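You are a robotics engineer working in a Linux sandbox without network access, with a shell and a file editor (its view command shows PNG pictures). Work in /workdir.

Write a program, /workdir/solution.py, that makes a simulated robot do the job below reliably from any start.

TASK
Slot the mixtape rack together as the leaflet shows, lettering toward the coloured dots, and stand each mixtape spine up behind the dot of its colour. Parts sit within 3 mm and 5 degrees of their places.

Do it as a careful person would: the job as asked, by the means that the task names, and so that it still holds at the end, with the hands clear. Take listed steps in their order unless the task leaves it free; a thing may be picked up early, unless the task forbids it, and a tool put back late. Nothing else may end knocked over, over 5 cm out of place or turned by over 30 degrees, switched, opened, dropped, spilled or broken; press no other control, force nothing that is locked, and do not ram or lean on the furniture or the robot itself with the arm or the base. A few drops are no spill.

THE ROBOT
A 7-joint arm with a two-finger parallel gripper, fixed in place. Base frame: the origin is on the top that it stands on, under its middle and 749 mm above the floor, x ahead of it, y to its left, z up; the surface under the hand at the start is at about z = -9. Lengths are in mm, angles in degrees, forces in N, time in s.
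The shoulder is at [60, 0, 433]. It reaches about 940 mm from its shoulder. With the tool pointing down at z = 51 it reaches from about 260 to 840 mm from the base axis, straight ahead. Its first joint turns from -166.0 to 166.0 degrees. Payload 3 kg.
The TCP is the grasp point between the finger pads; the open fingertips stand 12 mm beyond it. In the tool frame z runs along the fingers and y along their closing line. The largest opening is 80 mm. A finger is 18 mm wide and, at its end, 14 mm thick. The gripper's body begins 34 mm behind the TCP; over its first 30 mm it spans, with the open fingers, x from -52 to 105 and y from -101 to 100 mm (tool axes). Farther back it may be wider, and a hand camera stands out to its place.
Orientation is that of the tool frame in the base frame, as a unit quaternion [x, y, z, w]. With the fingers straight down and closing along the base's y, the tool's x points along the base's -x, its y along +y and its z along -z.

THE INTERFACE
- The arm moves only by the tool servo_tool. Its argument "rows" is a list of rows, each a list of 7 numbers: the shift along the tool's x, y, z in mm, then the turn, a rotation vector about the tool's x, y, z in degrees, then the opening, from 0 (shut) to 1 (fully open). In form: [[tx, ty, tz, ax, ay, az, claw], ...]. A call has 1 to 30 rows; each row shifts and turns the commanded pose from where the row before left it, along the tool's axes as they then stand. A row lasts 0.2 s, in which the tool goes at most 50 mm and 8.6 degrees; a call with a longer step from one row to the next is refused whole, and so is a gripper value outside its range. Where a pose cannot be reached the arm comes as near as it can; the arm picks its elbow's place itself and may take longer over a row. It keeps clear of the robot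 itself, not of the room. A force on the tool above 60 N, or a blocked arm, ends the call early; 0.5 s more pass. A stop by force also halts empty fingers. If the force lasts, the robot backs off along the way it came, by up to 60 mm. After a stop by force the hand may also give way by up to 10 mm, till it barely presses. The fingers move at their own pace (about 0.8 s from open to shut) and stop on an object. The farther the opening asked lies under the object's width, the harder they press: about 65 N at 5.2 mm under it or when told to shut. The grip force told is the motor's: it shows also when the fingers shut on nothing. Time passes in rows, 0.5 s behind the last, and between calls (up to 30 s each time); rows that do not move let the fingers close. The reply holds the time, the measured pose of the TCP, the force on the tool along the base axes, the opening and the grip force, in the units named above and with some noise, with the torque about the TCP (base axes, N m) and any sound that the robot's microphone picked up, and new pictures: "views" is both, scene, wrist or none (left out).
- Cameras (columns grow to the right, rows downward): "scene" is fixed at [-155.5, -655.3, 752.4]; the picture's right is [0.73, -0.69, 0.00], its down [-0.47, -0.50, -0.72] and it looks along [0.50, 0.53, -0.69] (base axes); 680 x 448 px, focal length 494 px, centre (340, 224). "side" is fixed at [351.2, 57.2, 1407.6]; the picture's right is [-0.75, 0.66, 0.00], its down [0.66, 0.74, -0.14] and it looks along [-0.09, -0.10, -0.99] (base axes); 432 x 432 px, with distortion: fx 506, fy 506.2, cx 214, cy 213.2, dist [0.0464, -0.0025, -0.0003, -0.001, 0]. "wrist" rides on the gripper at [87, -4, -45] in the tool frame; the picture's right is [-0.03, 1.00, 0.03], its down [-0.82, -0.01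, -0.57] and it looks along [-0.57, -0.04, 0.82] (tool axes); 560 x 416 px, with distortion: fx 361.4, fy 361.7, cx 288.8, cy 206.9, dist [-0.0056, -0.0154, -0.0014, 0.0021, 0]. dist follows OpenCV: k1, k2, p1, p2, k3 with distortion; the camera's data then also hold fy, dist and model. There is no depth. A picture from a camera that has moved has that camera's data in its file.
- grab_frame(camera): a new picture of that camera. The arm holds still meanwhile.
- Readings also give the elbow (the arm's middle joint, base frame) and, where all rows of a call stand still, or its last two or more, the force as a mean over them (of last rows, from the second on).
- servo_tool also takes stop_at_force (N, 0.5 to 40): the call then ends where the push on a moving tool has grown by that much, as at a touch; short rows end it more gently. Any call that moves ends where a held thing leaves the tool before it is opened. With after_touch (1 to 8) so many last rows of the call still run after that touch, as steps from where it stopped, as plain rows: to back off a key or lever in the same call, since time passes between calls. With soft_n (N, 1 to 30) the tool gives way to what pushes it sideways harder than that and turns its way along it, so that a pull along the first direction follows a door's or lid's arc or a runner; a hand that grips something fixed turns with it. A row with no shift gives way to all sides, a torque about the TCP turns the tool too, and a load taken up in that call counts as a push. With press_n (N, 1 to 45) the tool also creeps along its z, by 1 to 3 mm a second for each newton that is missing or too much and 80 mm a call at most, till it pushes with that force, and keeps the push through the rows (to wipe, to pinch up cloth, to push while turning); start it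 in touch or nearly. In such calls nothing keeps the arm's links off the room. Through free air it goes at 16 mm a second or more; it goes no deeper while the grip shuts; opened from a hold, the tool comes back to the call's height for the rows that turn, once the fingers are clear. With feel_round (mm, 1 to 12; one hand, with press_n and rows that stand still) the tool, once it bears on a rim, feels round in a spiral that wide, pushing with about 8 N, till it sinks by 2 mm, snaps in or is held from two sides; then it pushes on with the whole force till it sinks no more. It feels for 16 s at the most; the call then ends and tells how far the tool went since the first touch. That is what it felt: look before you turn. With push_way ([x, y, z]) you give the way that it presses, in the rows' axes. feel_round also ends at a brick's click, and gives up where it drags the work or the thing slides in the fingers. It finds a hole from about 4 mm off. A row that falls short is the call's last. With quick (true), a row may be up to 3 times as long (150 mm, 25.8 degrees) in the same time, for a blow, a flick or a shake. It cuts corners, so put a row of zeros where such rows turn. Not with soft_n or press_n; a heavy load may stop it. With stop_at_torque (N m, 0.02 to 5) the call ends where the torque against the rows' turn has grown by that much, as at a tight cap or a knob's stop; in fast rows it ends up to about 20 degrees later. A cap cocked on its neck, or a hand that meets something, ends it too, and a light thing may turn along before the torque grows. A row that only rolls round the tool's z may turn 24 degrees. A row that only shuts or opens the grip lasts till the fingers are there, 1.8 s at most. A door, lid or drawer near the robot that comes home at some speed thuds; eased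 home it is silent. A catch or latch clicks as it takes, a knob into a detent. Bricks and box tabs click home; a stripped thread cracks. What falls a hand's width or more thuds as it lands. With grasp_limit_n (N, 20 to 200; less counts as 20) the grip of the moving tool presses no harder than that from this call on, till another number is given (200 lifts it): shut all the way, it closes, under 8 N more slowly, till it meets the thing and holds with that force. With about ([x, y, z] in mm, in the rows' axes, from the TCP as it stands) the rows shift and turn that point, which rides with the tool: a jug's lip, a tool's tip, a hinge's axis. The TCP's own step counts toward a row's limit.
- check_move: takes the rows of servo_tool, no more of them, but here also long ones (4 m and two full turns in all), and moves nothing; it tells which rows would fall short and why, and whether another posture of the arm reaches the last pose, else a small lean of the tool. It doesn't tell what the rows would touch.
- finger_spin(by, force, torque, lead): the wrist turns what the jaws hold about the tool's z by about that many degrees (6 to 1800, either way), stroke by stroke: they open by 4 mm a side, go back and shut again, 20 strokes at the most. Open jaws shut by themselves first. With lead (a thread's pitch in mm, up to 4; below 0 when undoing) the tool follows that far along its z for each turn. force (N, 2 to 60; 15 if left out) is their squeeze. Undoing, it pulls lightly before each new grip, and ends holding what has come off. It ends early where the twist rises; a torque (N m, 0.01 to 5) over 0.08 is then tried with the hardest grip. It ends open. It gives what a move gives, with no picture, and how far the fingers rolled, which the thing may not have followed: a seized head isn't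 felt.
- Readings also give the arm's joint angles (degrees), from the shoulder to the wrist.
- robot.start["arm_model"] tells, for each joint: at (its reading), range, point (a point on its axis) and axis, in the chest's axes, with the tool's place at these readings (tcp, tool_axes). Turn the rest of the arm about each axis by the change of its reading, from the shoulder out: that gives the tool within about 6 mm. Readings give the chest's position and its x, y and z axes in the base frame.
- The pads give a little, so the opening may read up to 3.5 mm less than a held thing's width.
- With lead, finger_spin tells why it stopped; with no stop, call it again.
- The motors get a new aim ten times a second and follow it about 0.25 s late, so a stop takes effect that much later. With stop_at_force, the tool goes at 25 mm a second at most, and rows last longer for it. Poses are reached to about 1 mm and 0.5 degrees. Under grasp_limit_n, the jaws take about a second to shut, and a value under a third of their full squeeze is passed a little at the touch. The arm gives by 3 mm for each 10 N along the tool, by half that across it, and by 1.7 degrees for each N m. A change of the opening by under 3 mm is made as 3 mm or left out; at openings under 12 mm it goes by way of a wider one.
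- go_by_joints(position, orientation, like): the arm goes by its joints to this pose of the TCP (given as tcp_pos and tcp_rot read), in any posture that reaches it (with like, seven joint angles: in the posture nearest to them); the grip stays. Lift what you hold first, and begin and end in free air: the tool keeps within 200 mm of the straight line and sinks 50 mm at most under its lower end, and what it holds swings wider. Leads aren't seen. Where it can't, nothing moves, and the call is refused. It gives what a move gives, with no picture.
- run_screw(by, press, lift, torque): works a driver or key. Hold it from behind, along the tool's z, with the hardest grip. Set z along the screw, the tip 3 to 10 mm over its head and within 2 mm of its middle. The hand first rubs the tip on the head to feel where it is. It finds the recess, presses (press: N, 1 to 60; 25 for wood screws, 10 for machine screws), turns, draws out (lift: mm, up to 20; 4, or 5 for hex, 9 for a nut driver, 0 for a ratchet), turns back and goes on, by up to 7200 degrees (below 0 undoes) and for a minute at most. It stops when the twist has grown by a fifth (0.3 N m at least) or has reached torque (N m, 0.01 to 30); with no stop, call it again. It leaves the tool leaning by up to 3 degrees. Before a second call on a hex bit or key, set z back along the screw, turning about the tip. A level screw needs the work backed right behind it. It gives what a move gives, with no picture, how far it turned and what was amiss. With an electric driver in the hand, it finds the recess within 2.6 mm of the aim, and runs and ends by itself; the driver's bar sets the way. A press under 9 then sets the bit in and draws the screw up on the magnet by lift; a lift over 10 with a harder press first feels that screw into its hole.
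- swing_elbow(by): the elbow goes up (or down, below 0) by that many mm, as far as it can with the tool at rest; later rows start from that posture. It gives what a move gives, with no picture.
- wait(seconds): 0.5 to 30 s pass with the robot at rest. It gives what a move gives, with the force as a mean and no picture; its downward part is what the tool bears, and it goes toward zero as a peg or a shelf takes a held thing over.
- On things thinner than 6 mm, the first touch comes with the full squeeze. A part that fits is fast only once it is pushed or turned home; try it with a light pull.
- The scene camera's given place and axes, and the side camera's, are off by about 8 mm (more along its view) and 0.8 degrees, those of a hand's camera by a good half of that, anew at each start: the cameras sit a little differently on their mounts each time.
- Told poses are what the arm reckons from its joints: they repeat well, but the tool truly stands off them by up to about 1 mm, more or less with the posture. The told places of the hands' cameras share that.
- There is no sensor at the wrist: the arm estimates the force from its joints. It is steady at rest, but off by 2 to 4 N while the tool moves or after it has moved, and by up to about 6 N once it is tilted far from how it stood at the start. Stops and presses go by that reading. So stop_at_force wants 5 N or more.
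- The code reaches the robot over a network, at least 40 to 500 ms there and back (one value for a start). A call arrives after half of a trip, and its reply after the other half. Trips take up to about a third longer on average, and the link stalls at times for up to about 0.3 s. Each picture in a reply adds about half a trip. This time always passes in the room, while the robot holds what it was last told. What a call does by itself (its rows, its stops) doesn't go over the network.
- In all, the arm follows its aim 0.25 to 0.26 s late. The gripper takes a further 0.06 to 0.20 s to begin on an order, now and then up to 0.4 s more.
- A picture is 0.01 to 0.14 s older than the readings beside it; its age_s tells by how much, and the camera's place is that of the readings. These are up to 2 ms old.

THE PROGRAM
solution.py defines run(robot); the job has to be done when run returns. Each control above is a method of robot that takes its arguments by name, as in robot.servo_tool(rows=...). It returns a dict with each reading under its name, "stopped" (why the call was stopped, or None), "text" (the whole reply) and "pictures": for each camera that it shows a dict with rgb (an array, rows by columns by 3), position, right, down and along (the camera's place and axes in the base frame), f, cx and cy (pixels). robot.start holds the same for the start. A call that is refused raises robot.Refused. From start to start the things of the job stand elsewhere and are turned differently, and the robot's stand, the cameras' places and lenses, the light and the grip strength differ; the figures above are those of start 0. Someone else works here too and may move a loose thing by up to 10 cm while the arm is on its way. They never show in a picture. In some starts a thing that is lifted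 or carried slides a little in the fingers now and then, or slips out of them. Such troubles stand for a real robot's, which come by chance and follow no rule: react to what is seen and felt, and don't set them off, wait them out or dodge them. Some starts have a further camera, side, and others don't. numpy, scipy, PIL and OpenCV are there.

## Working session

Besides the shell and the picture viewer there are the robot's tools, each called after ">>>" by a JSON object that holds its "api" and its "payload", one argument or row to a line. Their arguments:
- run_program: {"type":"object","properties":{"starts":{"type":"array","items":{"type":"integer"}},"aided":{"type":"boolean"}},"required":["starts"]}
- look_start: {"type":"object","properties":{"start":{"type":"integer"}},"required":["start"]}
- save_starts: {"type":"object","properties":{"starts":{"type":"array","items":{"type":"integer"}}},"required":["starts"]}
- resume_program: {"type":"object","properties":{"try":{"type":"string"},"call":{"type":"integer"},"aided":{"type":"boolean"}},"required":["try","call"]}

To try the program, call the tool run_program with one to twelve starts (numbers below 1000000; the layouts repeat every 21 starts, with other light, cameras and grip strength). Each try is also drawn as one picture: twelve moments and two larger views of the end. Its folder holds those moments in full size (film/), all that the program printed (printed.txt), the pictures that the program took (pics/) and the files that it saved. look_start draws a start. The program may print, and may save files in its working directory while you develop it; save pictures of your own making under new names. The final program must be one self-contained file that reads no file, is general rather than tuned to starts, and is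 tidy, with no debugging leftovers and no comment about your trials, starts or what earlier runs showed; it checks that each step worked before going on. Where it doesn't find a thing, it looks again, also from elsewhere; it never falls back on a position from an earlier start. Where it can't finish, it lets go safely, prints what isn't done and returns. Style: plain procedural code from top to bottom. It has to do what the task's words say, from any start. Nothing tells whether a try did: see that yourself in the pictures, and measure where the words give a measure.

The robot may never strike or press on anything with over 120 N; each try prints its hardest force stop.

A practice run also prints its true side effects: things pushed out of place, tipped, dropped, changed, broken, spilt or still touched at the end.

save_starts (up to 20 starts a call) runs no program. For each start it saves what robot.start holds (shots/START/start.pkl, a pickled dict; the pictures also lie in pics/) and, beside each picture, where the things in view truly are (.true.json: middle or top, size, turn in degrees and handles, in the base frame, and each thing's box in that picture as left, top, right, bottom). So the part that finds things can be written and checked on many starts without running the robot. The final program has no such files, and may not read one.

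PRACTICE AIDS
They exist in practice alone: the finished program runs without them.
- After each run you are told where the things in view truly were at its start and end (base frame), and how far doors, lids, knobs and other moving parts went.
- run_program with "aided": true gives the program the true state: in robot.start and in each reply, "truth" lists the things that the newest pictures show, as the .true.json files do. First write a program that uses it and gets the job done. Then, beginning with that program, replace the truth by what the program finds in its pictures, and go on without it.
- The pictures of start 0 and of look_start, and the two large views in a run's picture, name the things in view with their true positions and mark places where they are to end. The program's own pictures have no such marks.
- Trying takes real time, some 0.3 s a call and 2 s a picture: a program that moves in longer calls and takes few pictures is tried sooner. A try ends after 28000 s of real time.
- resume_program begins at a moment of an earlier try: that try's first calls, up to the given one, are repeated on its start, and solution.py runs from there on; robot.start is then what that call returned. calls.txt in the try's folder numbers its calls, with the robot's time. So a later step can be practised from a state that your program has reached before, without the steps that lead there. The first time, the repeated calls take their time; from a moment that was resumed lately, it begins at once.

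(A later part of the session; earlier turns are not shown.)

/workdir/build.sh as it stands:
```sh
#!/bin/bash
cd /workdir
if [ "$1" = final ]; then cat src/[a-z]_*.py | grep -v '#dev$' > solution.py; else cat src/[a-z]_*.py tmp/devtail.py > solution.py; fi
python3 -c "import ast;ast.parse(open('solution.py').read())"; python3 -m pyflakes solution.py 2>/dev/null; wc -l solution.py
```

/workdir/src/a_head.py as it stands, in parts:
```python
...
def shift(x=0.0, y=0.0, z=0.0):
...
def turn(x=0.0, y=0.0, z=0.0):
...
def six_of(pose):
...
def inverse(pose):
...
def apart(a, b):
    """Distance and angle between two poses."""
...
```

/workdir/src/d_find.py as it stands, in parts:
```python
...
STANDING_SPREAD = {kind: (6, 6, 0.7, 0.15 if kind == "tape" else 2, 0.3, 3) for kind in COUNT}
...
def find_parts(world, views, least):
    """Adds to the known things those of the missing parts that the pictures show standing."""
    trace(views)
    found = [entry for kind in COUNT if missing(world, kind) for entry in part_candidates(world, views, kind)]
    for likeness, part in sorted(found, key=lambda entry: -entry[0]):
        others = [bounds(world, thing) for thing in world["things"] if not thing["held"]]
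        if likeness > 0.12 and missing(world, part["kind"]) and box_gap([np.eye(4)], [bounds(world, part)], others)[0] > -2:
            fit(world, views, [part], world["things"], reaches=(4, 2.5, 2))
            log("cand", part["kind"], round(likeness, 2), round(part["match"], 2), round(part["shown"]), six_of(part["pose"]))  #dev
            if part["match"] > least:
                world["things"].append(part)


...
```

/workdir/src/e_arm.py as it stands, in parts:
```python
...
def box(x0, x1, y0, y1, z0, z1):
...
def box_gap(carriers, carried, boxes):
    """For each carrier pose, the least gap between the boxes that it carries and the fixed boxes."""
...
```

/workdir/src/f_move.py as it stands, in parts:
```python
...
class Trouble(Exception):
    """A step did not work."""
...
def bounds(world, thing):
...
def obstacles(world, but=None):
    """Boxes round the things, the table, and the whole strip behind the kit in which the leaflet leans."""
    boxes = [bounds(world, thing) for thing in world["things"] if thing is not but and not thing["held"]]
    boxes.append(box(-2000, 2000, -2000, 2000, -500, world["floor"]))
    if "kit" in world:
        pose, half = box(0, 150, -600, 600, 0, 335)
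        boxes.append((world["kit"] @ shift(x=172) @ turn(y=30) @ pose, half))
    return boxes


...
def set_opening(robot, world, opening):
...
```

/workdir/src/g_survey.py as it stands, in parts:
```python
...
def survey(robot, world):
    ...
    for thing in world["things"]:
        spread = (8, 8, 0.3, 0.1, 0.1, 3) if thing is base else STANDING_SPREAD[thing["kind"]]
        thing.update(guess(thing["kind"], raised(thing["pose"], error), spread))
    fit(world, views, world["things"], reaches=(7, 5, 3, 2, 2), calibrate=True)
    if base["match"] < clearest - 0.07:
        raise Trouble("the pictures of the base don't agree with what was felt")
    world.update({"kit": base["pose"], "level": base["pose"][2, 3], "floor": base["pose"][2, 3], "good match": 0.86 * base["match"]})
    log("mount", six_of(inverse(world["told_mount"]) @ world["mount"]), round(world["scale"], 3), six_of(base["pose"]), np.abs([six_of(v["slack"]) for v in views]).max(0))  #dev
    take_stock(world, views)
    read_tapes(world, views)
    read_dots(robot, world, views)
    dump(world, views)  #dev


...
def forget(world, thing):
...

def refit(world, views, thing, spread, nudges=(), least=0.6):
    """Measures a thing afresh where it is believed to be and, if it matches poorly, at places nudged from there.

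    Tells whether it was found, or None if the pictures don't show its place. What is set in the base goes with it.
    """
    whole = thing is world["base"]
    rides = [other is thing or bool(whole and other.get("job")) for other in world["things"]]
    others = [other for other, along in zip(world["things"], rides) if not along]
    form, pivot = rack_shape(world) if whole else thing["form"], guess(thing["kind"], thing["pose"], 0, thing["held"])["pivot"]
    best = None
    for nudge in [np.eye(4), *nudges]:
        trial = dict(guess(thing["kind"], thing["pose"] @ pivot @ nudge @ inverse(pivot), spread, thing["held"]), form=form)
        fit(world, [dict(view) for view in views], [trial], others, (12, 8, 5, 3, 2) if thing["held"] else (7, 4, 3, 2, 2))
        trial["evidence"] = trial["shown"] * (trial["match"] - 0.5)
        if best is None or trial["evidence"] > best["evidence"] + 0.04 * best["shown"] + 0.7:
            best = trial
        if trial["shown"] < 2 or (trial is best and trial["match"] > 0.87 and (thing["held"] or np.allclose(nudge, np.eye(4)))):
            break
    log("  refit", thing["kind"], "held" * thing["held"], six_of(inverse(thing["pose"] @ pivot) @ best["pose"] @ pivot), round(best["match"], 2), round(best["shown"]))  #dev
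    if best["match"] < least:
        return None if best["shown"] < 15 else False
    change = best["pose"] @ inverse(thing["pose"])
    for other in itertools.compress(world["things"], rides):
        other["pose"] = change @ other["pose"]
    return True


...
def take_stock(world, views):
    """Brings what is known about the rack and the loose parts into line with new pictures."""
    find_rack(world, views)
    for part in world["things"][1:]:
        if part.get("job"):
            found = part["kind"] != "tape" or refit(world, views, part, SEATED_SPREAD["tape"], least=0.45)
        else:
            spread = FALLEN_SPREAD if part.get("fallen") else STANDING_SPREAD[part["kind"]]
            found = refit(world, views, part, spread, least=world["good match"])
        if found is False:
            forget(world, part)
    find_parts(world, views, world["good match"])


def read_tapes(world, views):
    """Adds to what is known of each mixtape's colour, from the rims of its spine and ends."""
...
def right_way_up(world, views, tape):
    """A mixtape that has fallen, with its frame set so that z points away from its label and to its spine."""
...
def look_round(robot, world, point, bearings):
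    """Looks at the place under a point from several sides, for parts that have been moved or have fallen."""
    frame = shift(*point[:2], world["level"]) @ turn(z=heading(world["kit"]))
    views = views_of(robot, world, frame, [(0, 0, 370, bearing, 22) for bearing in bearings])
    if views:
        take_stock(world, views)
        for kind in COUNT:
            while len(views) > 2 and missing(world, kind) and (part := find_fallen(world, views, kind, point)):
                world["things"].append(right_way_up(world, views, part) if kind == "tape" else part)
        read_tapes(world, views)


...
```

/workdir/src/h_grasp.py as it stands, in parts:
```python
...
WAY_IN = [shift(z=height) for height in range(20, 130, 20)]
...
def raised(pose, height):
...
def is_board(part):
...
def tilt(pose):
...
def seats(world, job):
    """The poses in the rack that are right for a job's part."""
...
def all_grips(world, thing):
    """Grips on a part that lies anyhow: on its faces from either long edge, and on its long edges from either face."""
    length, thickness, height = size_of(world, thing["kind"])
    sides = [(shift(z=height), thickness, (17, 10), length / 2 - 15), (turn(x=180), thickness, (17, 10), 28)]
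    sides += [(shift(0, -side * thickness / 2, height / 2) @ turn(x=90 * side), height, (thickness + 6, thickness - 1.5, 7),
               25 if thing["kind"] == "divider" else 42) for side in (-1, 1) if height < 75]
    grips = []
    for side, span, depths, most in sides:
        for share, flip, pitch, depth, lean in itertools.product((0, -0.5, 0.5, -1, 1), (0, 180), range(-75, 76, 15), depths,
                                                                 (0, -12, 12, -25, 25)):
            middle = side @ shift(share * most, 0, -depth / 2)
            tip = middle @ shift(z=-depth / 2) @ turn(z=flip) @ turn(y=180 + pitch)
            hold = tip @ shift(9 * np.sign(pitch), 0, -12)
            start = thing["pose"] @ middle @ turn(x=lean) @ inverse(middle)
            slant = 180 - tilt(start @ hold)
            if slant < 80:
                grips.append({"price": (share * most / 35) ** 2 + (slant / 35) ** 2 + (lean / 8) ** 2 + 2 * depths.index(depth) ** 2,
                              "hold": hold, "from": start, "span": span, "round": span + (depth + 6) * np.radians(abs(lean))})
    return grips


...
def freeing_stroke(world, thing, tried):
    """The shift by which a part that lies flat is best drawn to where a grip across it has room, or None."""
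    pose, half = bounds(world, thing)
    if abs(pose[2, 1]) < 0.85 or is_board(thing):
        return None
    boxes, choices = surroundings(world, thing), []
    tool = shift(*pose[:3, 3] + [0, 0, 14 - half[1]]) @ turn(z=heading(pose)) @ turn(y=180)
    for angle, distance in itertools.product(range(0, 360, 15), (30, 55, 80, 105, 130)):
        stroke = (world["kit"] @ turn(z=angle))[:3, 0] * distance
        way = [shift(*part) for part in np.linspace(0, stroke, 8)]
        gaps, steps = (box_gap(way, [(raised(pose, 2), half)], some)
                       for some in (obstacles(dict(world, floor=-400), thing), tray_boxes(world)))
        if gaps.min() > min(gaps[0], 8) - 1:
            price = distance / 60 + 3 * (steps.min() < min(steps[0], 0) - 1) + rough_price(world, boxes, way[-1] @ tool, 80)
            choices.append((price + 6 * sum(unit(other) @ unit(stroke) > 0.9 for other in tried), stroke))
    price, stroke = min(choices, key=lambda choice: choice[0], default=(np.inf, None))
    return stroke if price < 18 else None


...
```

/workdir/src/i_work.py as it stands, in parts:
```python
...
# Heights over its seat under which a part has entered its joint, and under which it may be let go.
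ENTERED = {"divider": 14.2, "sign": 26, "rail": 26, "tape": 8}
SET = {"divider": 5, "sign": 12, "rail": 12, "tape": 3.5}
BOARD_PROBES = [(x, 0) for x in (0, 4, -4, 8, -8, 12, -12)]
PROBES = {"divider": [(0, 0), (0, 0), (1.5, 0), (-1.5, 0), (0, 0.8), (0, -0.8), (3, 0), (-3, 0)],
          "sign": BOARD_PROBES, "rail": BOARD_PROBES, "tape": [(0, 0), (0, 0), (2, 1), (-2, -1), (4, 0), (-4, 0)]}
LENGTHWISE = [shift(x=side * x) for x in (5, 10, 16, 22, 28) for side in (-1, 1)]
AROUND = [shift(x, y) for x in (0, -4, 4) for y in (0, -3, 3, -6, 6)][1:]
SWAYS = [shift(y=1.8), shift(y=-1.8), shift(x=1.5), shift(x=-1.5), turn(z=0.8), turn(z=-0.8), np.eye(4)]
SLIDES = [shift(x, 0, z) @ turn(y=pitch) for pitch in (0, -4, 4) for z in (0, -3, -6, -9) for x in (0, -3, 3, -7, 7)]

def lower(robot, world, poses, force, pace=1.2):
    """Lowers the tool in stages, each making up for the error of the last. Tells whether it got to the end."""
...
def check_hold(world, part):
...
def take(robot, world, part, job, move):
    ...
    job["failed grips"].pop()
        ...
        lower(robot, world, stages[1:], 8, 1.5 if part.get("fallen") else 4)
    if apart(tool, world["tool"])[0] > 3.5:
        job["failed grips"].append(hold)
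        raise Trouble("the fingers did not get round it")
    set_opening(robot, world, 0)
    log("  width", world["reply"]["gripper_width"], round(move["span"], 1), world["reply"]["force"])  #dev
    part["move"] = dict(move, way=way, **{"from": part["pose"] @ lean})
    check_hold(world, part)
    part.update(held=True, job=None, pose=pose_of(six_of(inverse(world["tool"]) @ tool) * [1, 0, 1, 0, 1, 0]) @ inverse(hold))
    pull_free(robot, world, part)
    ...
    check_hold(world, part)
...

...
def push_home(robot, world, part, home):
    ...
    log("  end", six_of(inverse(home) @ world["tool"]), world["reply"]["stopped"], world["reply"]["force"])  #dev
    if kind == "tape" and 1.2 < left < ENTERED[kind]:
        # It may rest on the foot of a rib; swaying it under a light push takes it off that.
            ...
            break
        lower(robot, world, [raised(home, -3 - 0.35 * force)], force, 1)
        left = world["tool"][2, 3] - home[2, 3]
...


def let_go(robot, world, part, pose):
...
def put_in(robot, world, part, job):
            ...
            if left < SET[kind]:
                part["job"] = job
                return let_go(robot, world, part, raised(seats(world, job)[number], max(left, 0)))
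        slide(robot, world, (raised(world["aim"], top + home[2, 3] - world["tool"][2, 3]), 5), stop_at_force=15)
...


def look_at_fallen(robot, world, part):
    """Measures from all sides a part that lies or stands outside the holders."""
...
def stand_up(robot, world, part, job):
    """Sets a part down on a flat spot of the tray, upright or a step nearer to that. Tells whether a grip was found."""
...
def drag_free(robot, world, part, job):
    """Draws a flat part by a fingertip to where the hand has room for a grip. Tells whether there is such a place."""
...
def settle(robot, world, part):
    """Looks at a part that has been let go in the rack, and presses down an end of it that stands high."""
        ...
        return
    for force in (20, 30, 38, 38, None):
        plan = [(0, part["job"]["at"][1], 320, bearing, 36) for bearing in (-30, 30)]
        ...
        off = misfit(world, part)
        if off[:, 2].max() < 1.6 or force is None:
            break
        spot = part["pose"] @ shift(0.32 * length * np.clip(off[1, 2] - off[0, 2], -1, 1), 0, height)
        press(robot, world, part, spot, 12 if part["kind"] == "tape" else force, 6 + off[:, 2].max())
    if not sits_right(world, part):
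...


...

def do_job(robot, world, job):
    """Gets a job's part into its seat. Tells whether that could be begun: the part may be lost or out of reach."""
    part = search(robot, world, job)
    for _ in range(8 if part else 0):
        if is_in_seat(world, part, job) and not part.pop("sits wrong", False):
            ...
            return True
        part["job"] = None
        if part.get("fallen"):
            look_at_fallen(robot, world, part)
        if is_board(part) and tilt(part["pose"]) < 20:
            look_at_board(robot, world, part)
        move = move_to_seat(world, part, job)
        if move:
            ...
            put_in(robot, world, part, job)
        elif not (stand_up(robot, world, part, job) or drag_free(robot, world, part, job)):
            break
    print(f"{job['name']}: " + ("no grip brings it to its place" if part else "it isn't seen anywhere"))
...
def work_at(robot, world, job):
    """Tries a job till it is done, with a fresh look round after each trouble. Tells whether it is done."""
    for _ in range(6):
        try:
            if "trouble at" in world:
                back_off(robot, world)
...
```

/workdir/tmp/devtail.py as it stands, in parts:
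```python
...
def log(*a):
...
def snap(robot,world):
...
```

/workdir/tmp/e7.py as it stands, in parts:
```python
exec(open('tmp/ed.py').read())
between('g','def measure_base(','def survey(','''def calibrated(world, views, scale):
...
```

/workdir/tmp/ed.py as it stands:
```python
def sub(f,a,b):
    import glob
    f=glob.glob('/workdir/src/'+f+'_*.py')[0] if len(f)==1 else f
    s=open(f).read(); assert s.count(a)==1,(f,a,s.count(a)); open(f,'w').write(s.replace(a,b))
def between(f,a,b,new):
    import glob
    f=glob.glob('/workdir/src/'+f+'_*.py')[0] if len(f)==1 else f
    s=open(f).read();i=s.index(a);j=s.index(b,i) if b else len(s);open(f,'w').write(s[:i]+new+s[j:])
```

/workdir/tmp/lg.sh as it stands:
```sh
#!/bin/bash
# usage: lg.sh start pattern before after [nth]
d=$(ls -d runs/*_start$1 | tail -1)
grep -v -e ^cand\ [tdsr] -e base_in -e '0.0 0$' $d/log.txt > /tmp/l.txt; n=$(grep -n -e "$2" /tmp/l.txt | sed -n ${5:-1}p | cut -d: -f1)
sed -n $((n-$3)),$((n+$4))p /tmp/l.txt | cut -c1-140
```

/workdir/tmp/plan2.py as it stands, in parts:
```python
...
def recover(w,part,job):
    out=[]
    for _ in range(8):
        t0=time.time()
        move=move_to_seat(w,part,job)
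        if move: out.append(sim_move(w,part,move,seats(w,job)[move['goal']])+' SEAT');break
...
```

View /workdir/tmp/m.png

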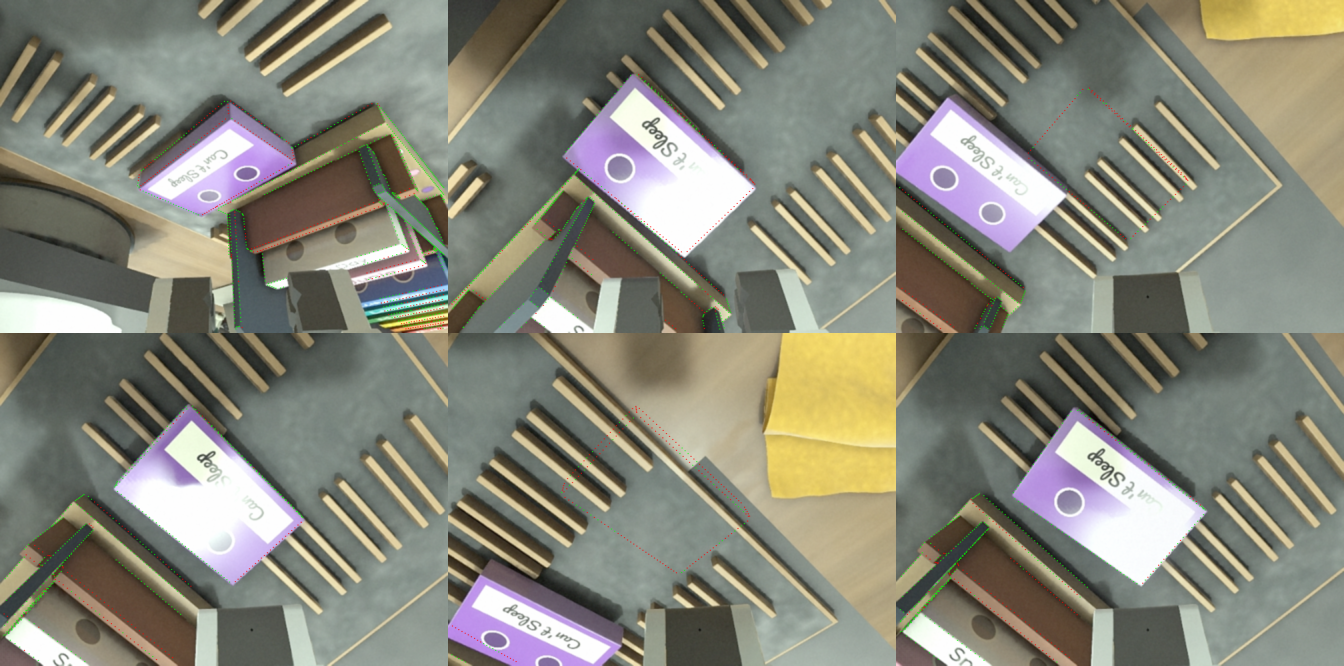

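```bash
cd /workdir && cat > tmp/e1.py <<'E'
exec(open('tmp/ed.py').read())
# --- stock
sub('g','''def refit(world, views, thing, spread, nudges=(), least=0.6):''','''def refit(world, views, thing, spread, nudges=(), least=0.6, enough=0):''')
sub('g','''    if best["match"] < least:
        return None if best["shown"] < 15 else False
''','''    if best["match"] < least or best["shown"] < enough:
        return None if best["shown"] < max(enough, 15) else False
''')
sub('g','''    Tells whether it was found, or None if the pictures don't show its place. What is set in the base goes with it.''',
'''    Tells whether it was found, or None if the pictures don't show enough of it. What is set in the base goes with it.''')
sub('g','''            found = refit(world, views, part, spread, least=world["good match"])
        if found is False:
            forget(world, part)
    find_parts(world, views, world["good match"])
''','''            found = refit(world, views, part, spread, AROUND[:4], world["good match"], 30)
        if found is False:
            forget(world, part)
    find_parts(world, views, world["good match"])
    read_tapes(world, views)
''')
sub('g','''    take_stock(world, views)
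    read_tapes(world, views)
    read_dots''','''    take_stock(world, views)
    read_dots''')
sub('g','''                world["things"].append(right_way_up(world, views, part) if kind == "tape" else part)
        read_tapes(world, views)
''','''                world["things"].append(right_way_up(world, views, part) if kind == "tape" else part)
                read_tapes(world, views)
''')
sub('d','''            if part["match"] > least:''','''            if part["match"] > least and part["shown"] > 30:''')
# --- leaflet
sub('f','''    """Boxes round the things, the table, and the whole strip behind the kit in which the leaflet leans."""''',
'''    """Boxes round the things, the table, and the strip behind the kit.

    The leaflet leans in that strip, at the dividers' end. Its other end is entered only for a part that has fallen.
    """''')
sub('f','''        pose, half = box(0, 150, -600, 600, 0, 335)
''','''        fallen = any(thing.get("fallen") for thing in world["things"])
        pose, half = box(0, 150, -200 if fallen else -600, 600, 0, 335)
''')
# --- grips
sub('h','''            if slant < 80:''','''            if slant < 80 and depth - span / 2 * np.radians(abs(lean)) > 5 + abs(lean) / 5:''')
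# --- work
sub('i','''"sign": BOARD_PROBES, "rail": BOARD_PROBES, "tape": [(0, 0), (0, 0), (2, 1), (-2, -1), (4, 0), (-4, 0)]}''',
'''"sign": BOARD_PROBES, "rail": BOARD_PROBES, "tape": [(0, 0), (0, 0), (2, 1), (-2, -1), (3, -1), (-3, 1)]}''')
sub('i','"rail": 26, "tape": 8}','"rail": 26, "tape": 9}')
sub('i','''SWAYS = [shift(y=1.8), shift(y=-1.8), shift(x=1.5), shift(x=-1.5), turn(z=0.8), turn(z=-0.8), np.eye(4)]
''','')
between('i','''    if kind == "tape" and 1.2 < left < ENTERED[kind]:''','''        lower(robot, world, [raised(home, -3 - 0.35 * force)]''','''    for force in (20, 30, 40):
        if left > ENTERED[kind] or (left < 1 and (force > 20 or kind == "tape")):
            break
''')
sub('i','''    if apart(tool, world["tool"])[0] > 3.5:
        job["failed grips"].append(hold)
        raise Trouble("the fingers did not get round it")
    set_opening(robot, world, 0)
    log("  width", world["reply"]["gripper_width"], round(move["span"], 1), world["reply"]["force"])  #dev
    part["move"] = dict(move, way=way, **{"from": part["pose"] @ lean})
    check_hold(world, part)
''','''    if apart(tool, world["tool"])[0] > 3.5 or not move["span"] - 4 < set_opening(robot, world, 0) < move["round"] + 2:
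        log("  missed", six_of(inverse(tool) @ world["tool"]), world["reply"]["gripper_width"], world["reply"]["force"])  #dev
        job["failed grips"].append(hold)
        raise Trouble("the fingers did not get round it")
    log("  width", world["reply"]["gripper_width"], round(move["span"], 1), world["reply"]["force"])  #dev
    part["move"] = dict(move, way=way, **{"from": part["pose"] @ lean})
''')
sub('i','''    for force in (20, 30, 38, 38, None):''','''    for force, tolerated in ((20, 1.6), (30, 2), (36, 2.3), (36, 2.3), (0, np.inf)):''')
sub('i','''        if off[:, 2].max() < 1.6 or force is None:''','''        if off[:, 2].max() < tolerated:''')
sub('i','''spot, 12 if part["kind"] == "tape" else force, 6 +''','''spot, force, 6 +''')
sub('i','''                part["job"] = job
                return let_go(''','''                part.update(job=job, fallen=False)
                return let_go(''')
sub('i','''    for _ in range(8 if part else 0):''','''    for step in range(8 if part else 0):''')
sub('i','''        part["job"] = None
        if part.get("fallen"):
            look_at_fallen(robot, world, part)
''','''        part["job"] = None
        if tilt(part["pose"]) < 5 and seat_is_taken(world, part, job):
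            break
        if part.get("fallen"):
            look_at_fallen(robot, world, part)
''')
sub('i','''        elif not (stand_up(robot, world, part, job) or drag_free(robot, world, part, job)):
            break''','''        elif step > 0 and tilt(part["pose"]) < 5:
            break
        elif not stand_up(robot, world, part, job) and not drag_free(robot, world, part, job):
            break''')
sub('i','''def do_job(''','''def seat_is_taken(world, part, job):
    """Whether another part has fallen on a job's seat or over it."""
    strays = [bounds(world, thing) for thing in world["things"] if thing.get("fallen") and thing is not part]
    return bool(strays) and box_gap(WAY_IN, [bounds(world, dict(part, pose=seats(world, job)[0]))], strays).min() < 0


def do_job(''')
sub('i','''            part["job"] = job
            settle(robot''','''            part.update(job=job, fallen=False)
            settle(robot''')
sub('i','''    for _ in range(6):
        try:
            if "trouble at"''','''    for _ in range(8):
        try:
            if "trouble at"''')
sub('h','''    if abs(pose[2, 1]) < 0.85 or is_board(thing):''','''    if abs(pose[2, 1]) < 0.85 or is_board(thing) or pose[2, 3] > world["level"] + 32:''')
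E
python3 tmp/e1.py; tmp/lg.sh 54 'not where it was' 6 1; ls -d runs/026*54 runs/02[78]*
```

```text
runs/026_start54
runs/027_start54
runs/028_start54grep: runs/028_start54/log.txt: No such file or directory
sed: invalid option -- '6'
Usage: sed [OPTION]... {script-only-if-no-other-script} [input-file]...

  -n, --quiet, --silent
                 suppress automatic printing of pattern space
      --debug
                 annotate program execution
  -e script, --expression=script
                 add the script to the commands to be executed
  -f script-file, --file=script-file
                 add the contents of script-file to the commands to be executed
  --follow-symlinks
                 follow symlinks when processing in place
  -i[SUFFIX], --in-place[=SUFFIX]
                 edit files in place (makes backup if SUFFIX supplied)
  -l N, --line-length=N
                 specify the desired line-wrap length for the 'l' command
  --posix
                 disable all GNU extensions.
  -E, -r, --regexp-extended
                 use extended regular expressions in the script
                 (for portability use POSIX -E).
  -s, --separate
                 consider files as separate rather than as a single,
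                 continuous long stream.
      --sandbox
                 operate in sandbox mode (disable e/r/w commands).
  -u, --unbuffered
                 load minimal amounts of data from the input files and flush
                 the output buffers more often
  -z, --null-data
                 separate lines by NUL characters
      --help     display this help and exit
      --version  output version information and exit

If no -e, --expression, -f, or --file option is given, then the first
non-option argument is taken as the sed script to interpret.  All
remaining arguments are names of input files; if no input files are
specified, then the standard input is read.

GNU sed home page: <https://www.gnu.org/software/sed/>.
General help using GNU software: <https://www.gnu.org/gethelp/>.
```

```bash
cd /workdir && grep -B8 'front rail it is not where' runs/026_start54/log.txt | cut -c1-120; grep -h -A2 '^take [rs]' runs/02[3-6]_*/log.txt | grep refit | awk '{print}' | cut -c1-80 | sort -t']' -k2 | head -12; sed -n 1,111p src/e_arm.py | grep -n -A14 'def box_gap'
```

```text
  refit sign  [0.0 0.2 0.3 0.3 0.2 0.1] 0.99 105
  misfit [0.0 -0.1 0.8 0.0 0.5 -0.2]
 snap 33 t 387.0
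 snap 34 t 392.8
  refit rail  [-0.1 0.0 0.2 0.0 -0.0 0.0] 0.91 196
take rail [75.0 0.0 30.9 -0.0 -160.0 -0.0] 0.0 0 8 7.4
 snap 35 t 402.6
  refit rail  [0.0 8.1 0.0 4.1 0.0 0.0] 0.91 43
TROUBLE the front rail it is not where it was [195.1 -248.2 94.5 -111.4 -120.3 -19.0]
--
  refit tape  [0.2 -0.6 -0.2 -0.0 -0.0 -0.1] 0.97 30
cand rail 0.42 0.97 249 [189.1 -173.8 3.6 0.2 -0.2 -85.4]
 snap 40 t 433.7
 snap 41 t 439.5
  refit rail  [-0.0 -0.3 0.1 -0.8 -0.1 0.0] 0.93 196
take rail [75.0 0.0 30.9 -0.0 -160.0 -0.0] 0.0 0 8 7.4
 snap 42 t 448.9
  refit rail  [-0.0 0.2 -0.0 0.5 0.0 -0.0] 0.69 43
TROUBLE the front rail it is not where it was [195.1 -248.6 94.3 -111.3 -120.2 -19.1]
  refit rail  [-0.0 0.2 -0.0 0.5 0.0 -0.0] 0.69 43
  refit rail  [-0.0 0.4 -0.1 0.4 -0.0 -0.0] 0.7 43
  refit rail  [-0.0 1.2 -0.0 1.0 -0.0 -0.0] 0.78 33
  refit rail  [0.3 0.2 -0.4 -0.4 -0.0 0.1] 0.84 42
  refit sign  [0.0 -0.5 0.0 -0.1 -0.0 0.1] 0.84 51
  refit rail  [-0.0 -0.2 0.0 -0.1 -0.0 -0.1] 0.86 25
  refit rail  [0.0 -0.0 0.1 0.6 -0.0 -0.0] 0.87 36
  refit rail  [-1.0 -0.0 -0.4 0.3 -0.0 0.1] 0.88 40
  refit rail  [0.8 -0.2 -0.4 -0.3 0.0 0.1] 0.88 40
  refit rail  [0.0 0.1 -0.1 -0.7 -0.0 0.0] 0.89 40
  refit rail  [0.0 0.2 -0.1 -0.2 0.0 -0.0] 0.89 57
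  refit sign  [0.0 1.9 0.0 1.3 0.0 0.0] 0.9 58
76:def box_gap(carriers, carried, boxes):
77-    """For each carrier pose, the least gap between the boxes that it carries and the fixed boxes."""
78-    (own, own_half), (fixed, fixed_half) = stacked(carried), stacked(boxes)
79-    relative = inverse(np.asarray(carriers)[:, None] @ own)[:, :, None] @ fixed
80-    other = np.swapaxes(relative[..., :3, :3], -1, -2)
81-    crossed = np.cross(np.eye(3)[:, None], other[..., None, :, :]).reshape(other.shape[:-2] + (9, 3))
82-    axes = np.concatenate([np.broadcast_to(np.eye(3), other.shape), other, unit(crossed + 1e-6)], -2)
83-    gaps = (abs(axes @ relative[..., :3, 3:]) - abs(axes) @ own_half[:, None, :, None]
84-            - abs(axes @ relative[..., :3, :3]) @ fixed_half[:, :, None])
85-    return gaps.max((3, 4)).min((1, 2))
86-
87-
88-def ball_gap(middles, radii, boxes):
89-    poses, halves = stacked(boxes)
90-    beyond = abs(moved(inverse(poses), middles[:, None])) - halves[:, None]
```

```bash
cd /workdir && cat > tmp/e2.py <<'E'
exec(open('tmp/ed.py').read())
between('i','''    if part.get("fallen"):
        spread, nudges''','''        raise Trouble("it is not where it was")


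def take(''','''    if part.get("fallen"):
        spread, nudges, least = np.full(6, 0.7), (), 0.7
    elif is_board(part):
        spread, nudges, least = (0.3, 1, 0.5, 0.7, 0.1, 1), (), 0.57
    else:
        spread, nudges, least = STANDING_SPREAD[part["kind"]], AROUND + LENGTHWISE, 0.7
    if not refit(world, [snap(robot, world)], part, spread, nudges, least) or apart(before, part["pose"])[0] > 7:
''')
E
python3 tmp/e2.py; sed -i "s/^DROPS=.*/DROPS={'divider':(2,),'tape':(4,)}/" tmp/devtail.py; ./build.sh; python3 tmp/plan.py 0 12 2>&1 | tail -4 | cut -c1-250; python3 tmp/plan2.py tape 0 1 2 3 4 6 7 8 | cut -c1-250
```

```text
1922 solution.py
0 81 d3/1p1 d4/1p1 d3/1p1 d1/1p0 s2/2p0 r18/1p4 t9/2p1 t6/2p1 t6/2p1 t9/2p1 t4/2p1 t4/1p1 t4/1p1 t2/1p0 t2/1p0
12 75 d5/1p2 d5/1p2 d4/1p1 d3/1p1 s2/2p0 r7/1p2 t10/3p0F t9/3p1 t7/2p1 t4/1p1 t11/2p1 t2/1p0 t1/2p0 t5/2p1 t1/1p0
0 10 58 -452 [ 251. -539.] [4s span66 slant15 t15/2p7 tilt90 at [-120.  310.]] [9s span16 slant45 t9/2p4 tilt0 at [-103.  281.]] t7/2p1 SEAT
1 13 54 -281 [ 311. -563.] [2s span67 slant30 t20/2p6 tilt90 at [ -17. -359.]] [6s span16 slant15 t8/3p8 tilt0 at [-105.  287.]] t28/2p1 SEAT
2 13 -52 -364 [ -29. -552.] [6s span68 slant0 t13/2p9 tilt90 at [ -17. -308.]] [2s span17 slant30 t5/2p6 tilt0 at [   0. -284.]] t2/2p0 SEAT
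3 8 5 -456 [ 387. -604.] [2s span69 slant15 t19/2p7 tilt90 at [   0. -250.]] [3s span17 slant15 t7/2p7 tilt0 at [108. 294.]] t8/3p1 SEAT
4 11 -209 -177 [542. -73.] [5s span70 slant0 t13/2p9 tilt90 at [-92. 219.]] [2s span17 slant45 t4/2p4 tilt0 at [-109.  298.]] t4/1p2 SEAT
6 12 -148 -381 [ 274. -498.] [5s span68 slant30 t13/2p6 tilt90 at [ -17. -305.]] [3s span16 slant30 t6/2p6 tilt0 at [   0. -281.]] t5/2p0 SEAT
7 13 29 -263 [ 244. -488.] [5s span67 slant0 t20/2p9 tilt90 at [ -17. -247.]] [3s span16 slant15 t6/2p7 tilt0 at [-105.  238.]] t15/3p4 SEAT
8 13 -84 -424 [  44. -665.] [4s span68 slant0 t16/2p9 tilt90 at [-135.  306.]] [4s span16 slant45 t8/2p4 tilt0 at [-106.  289.]] t15/1p4 SEAT
```

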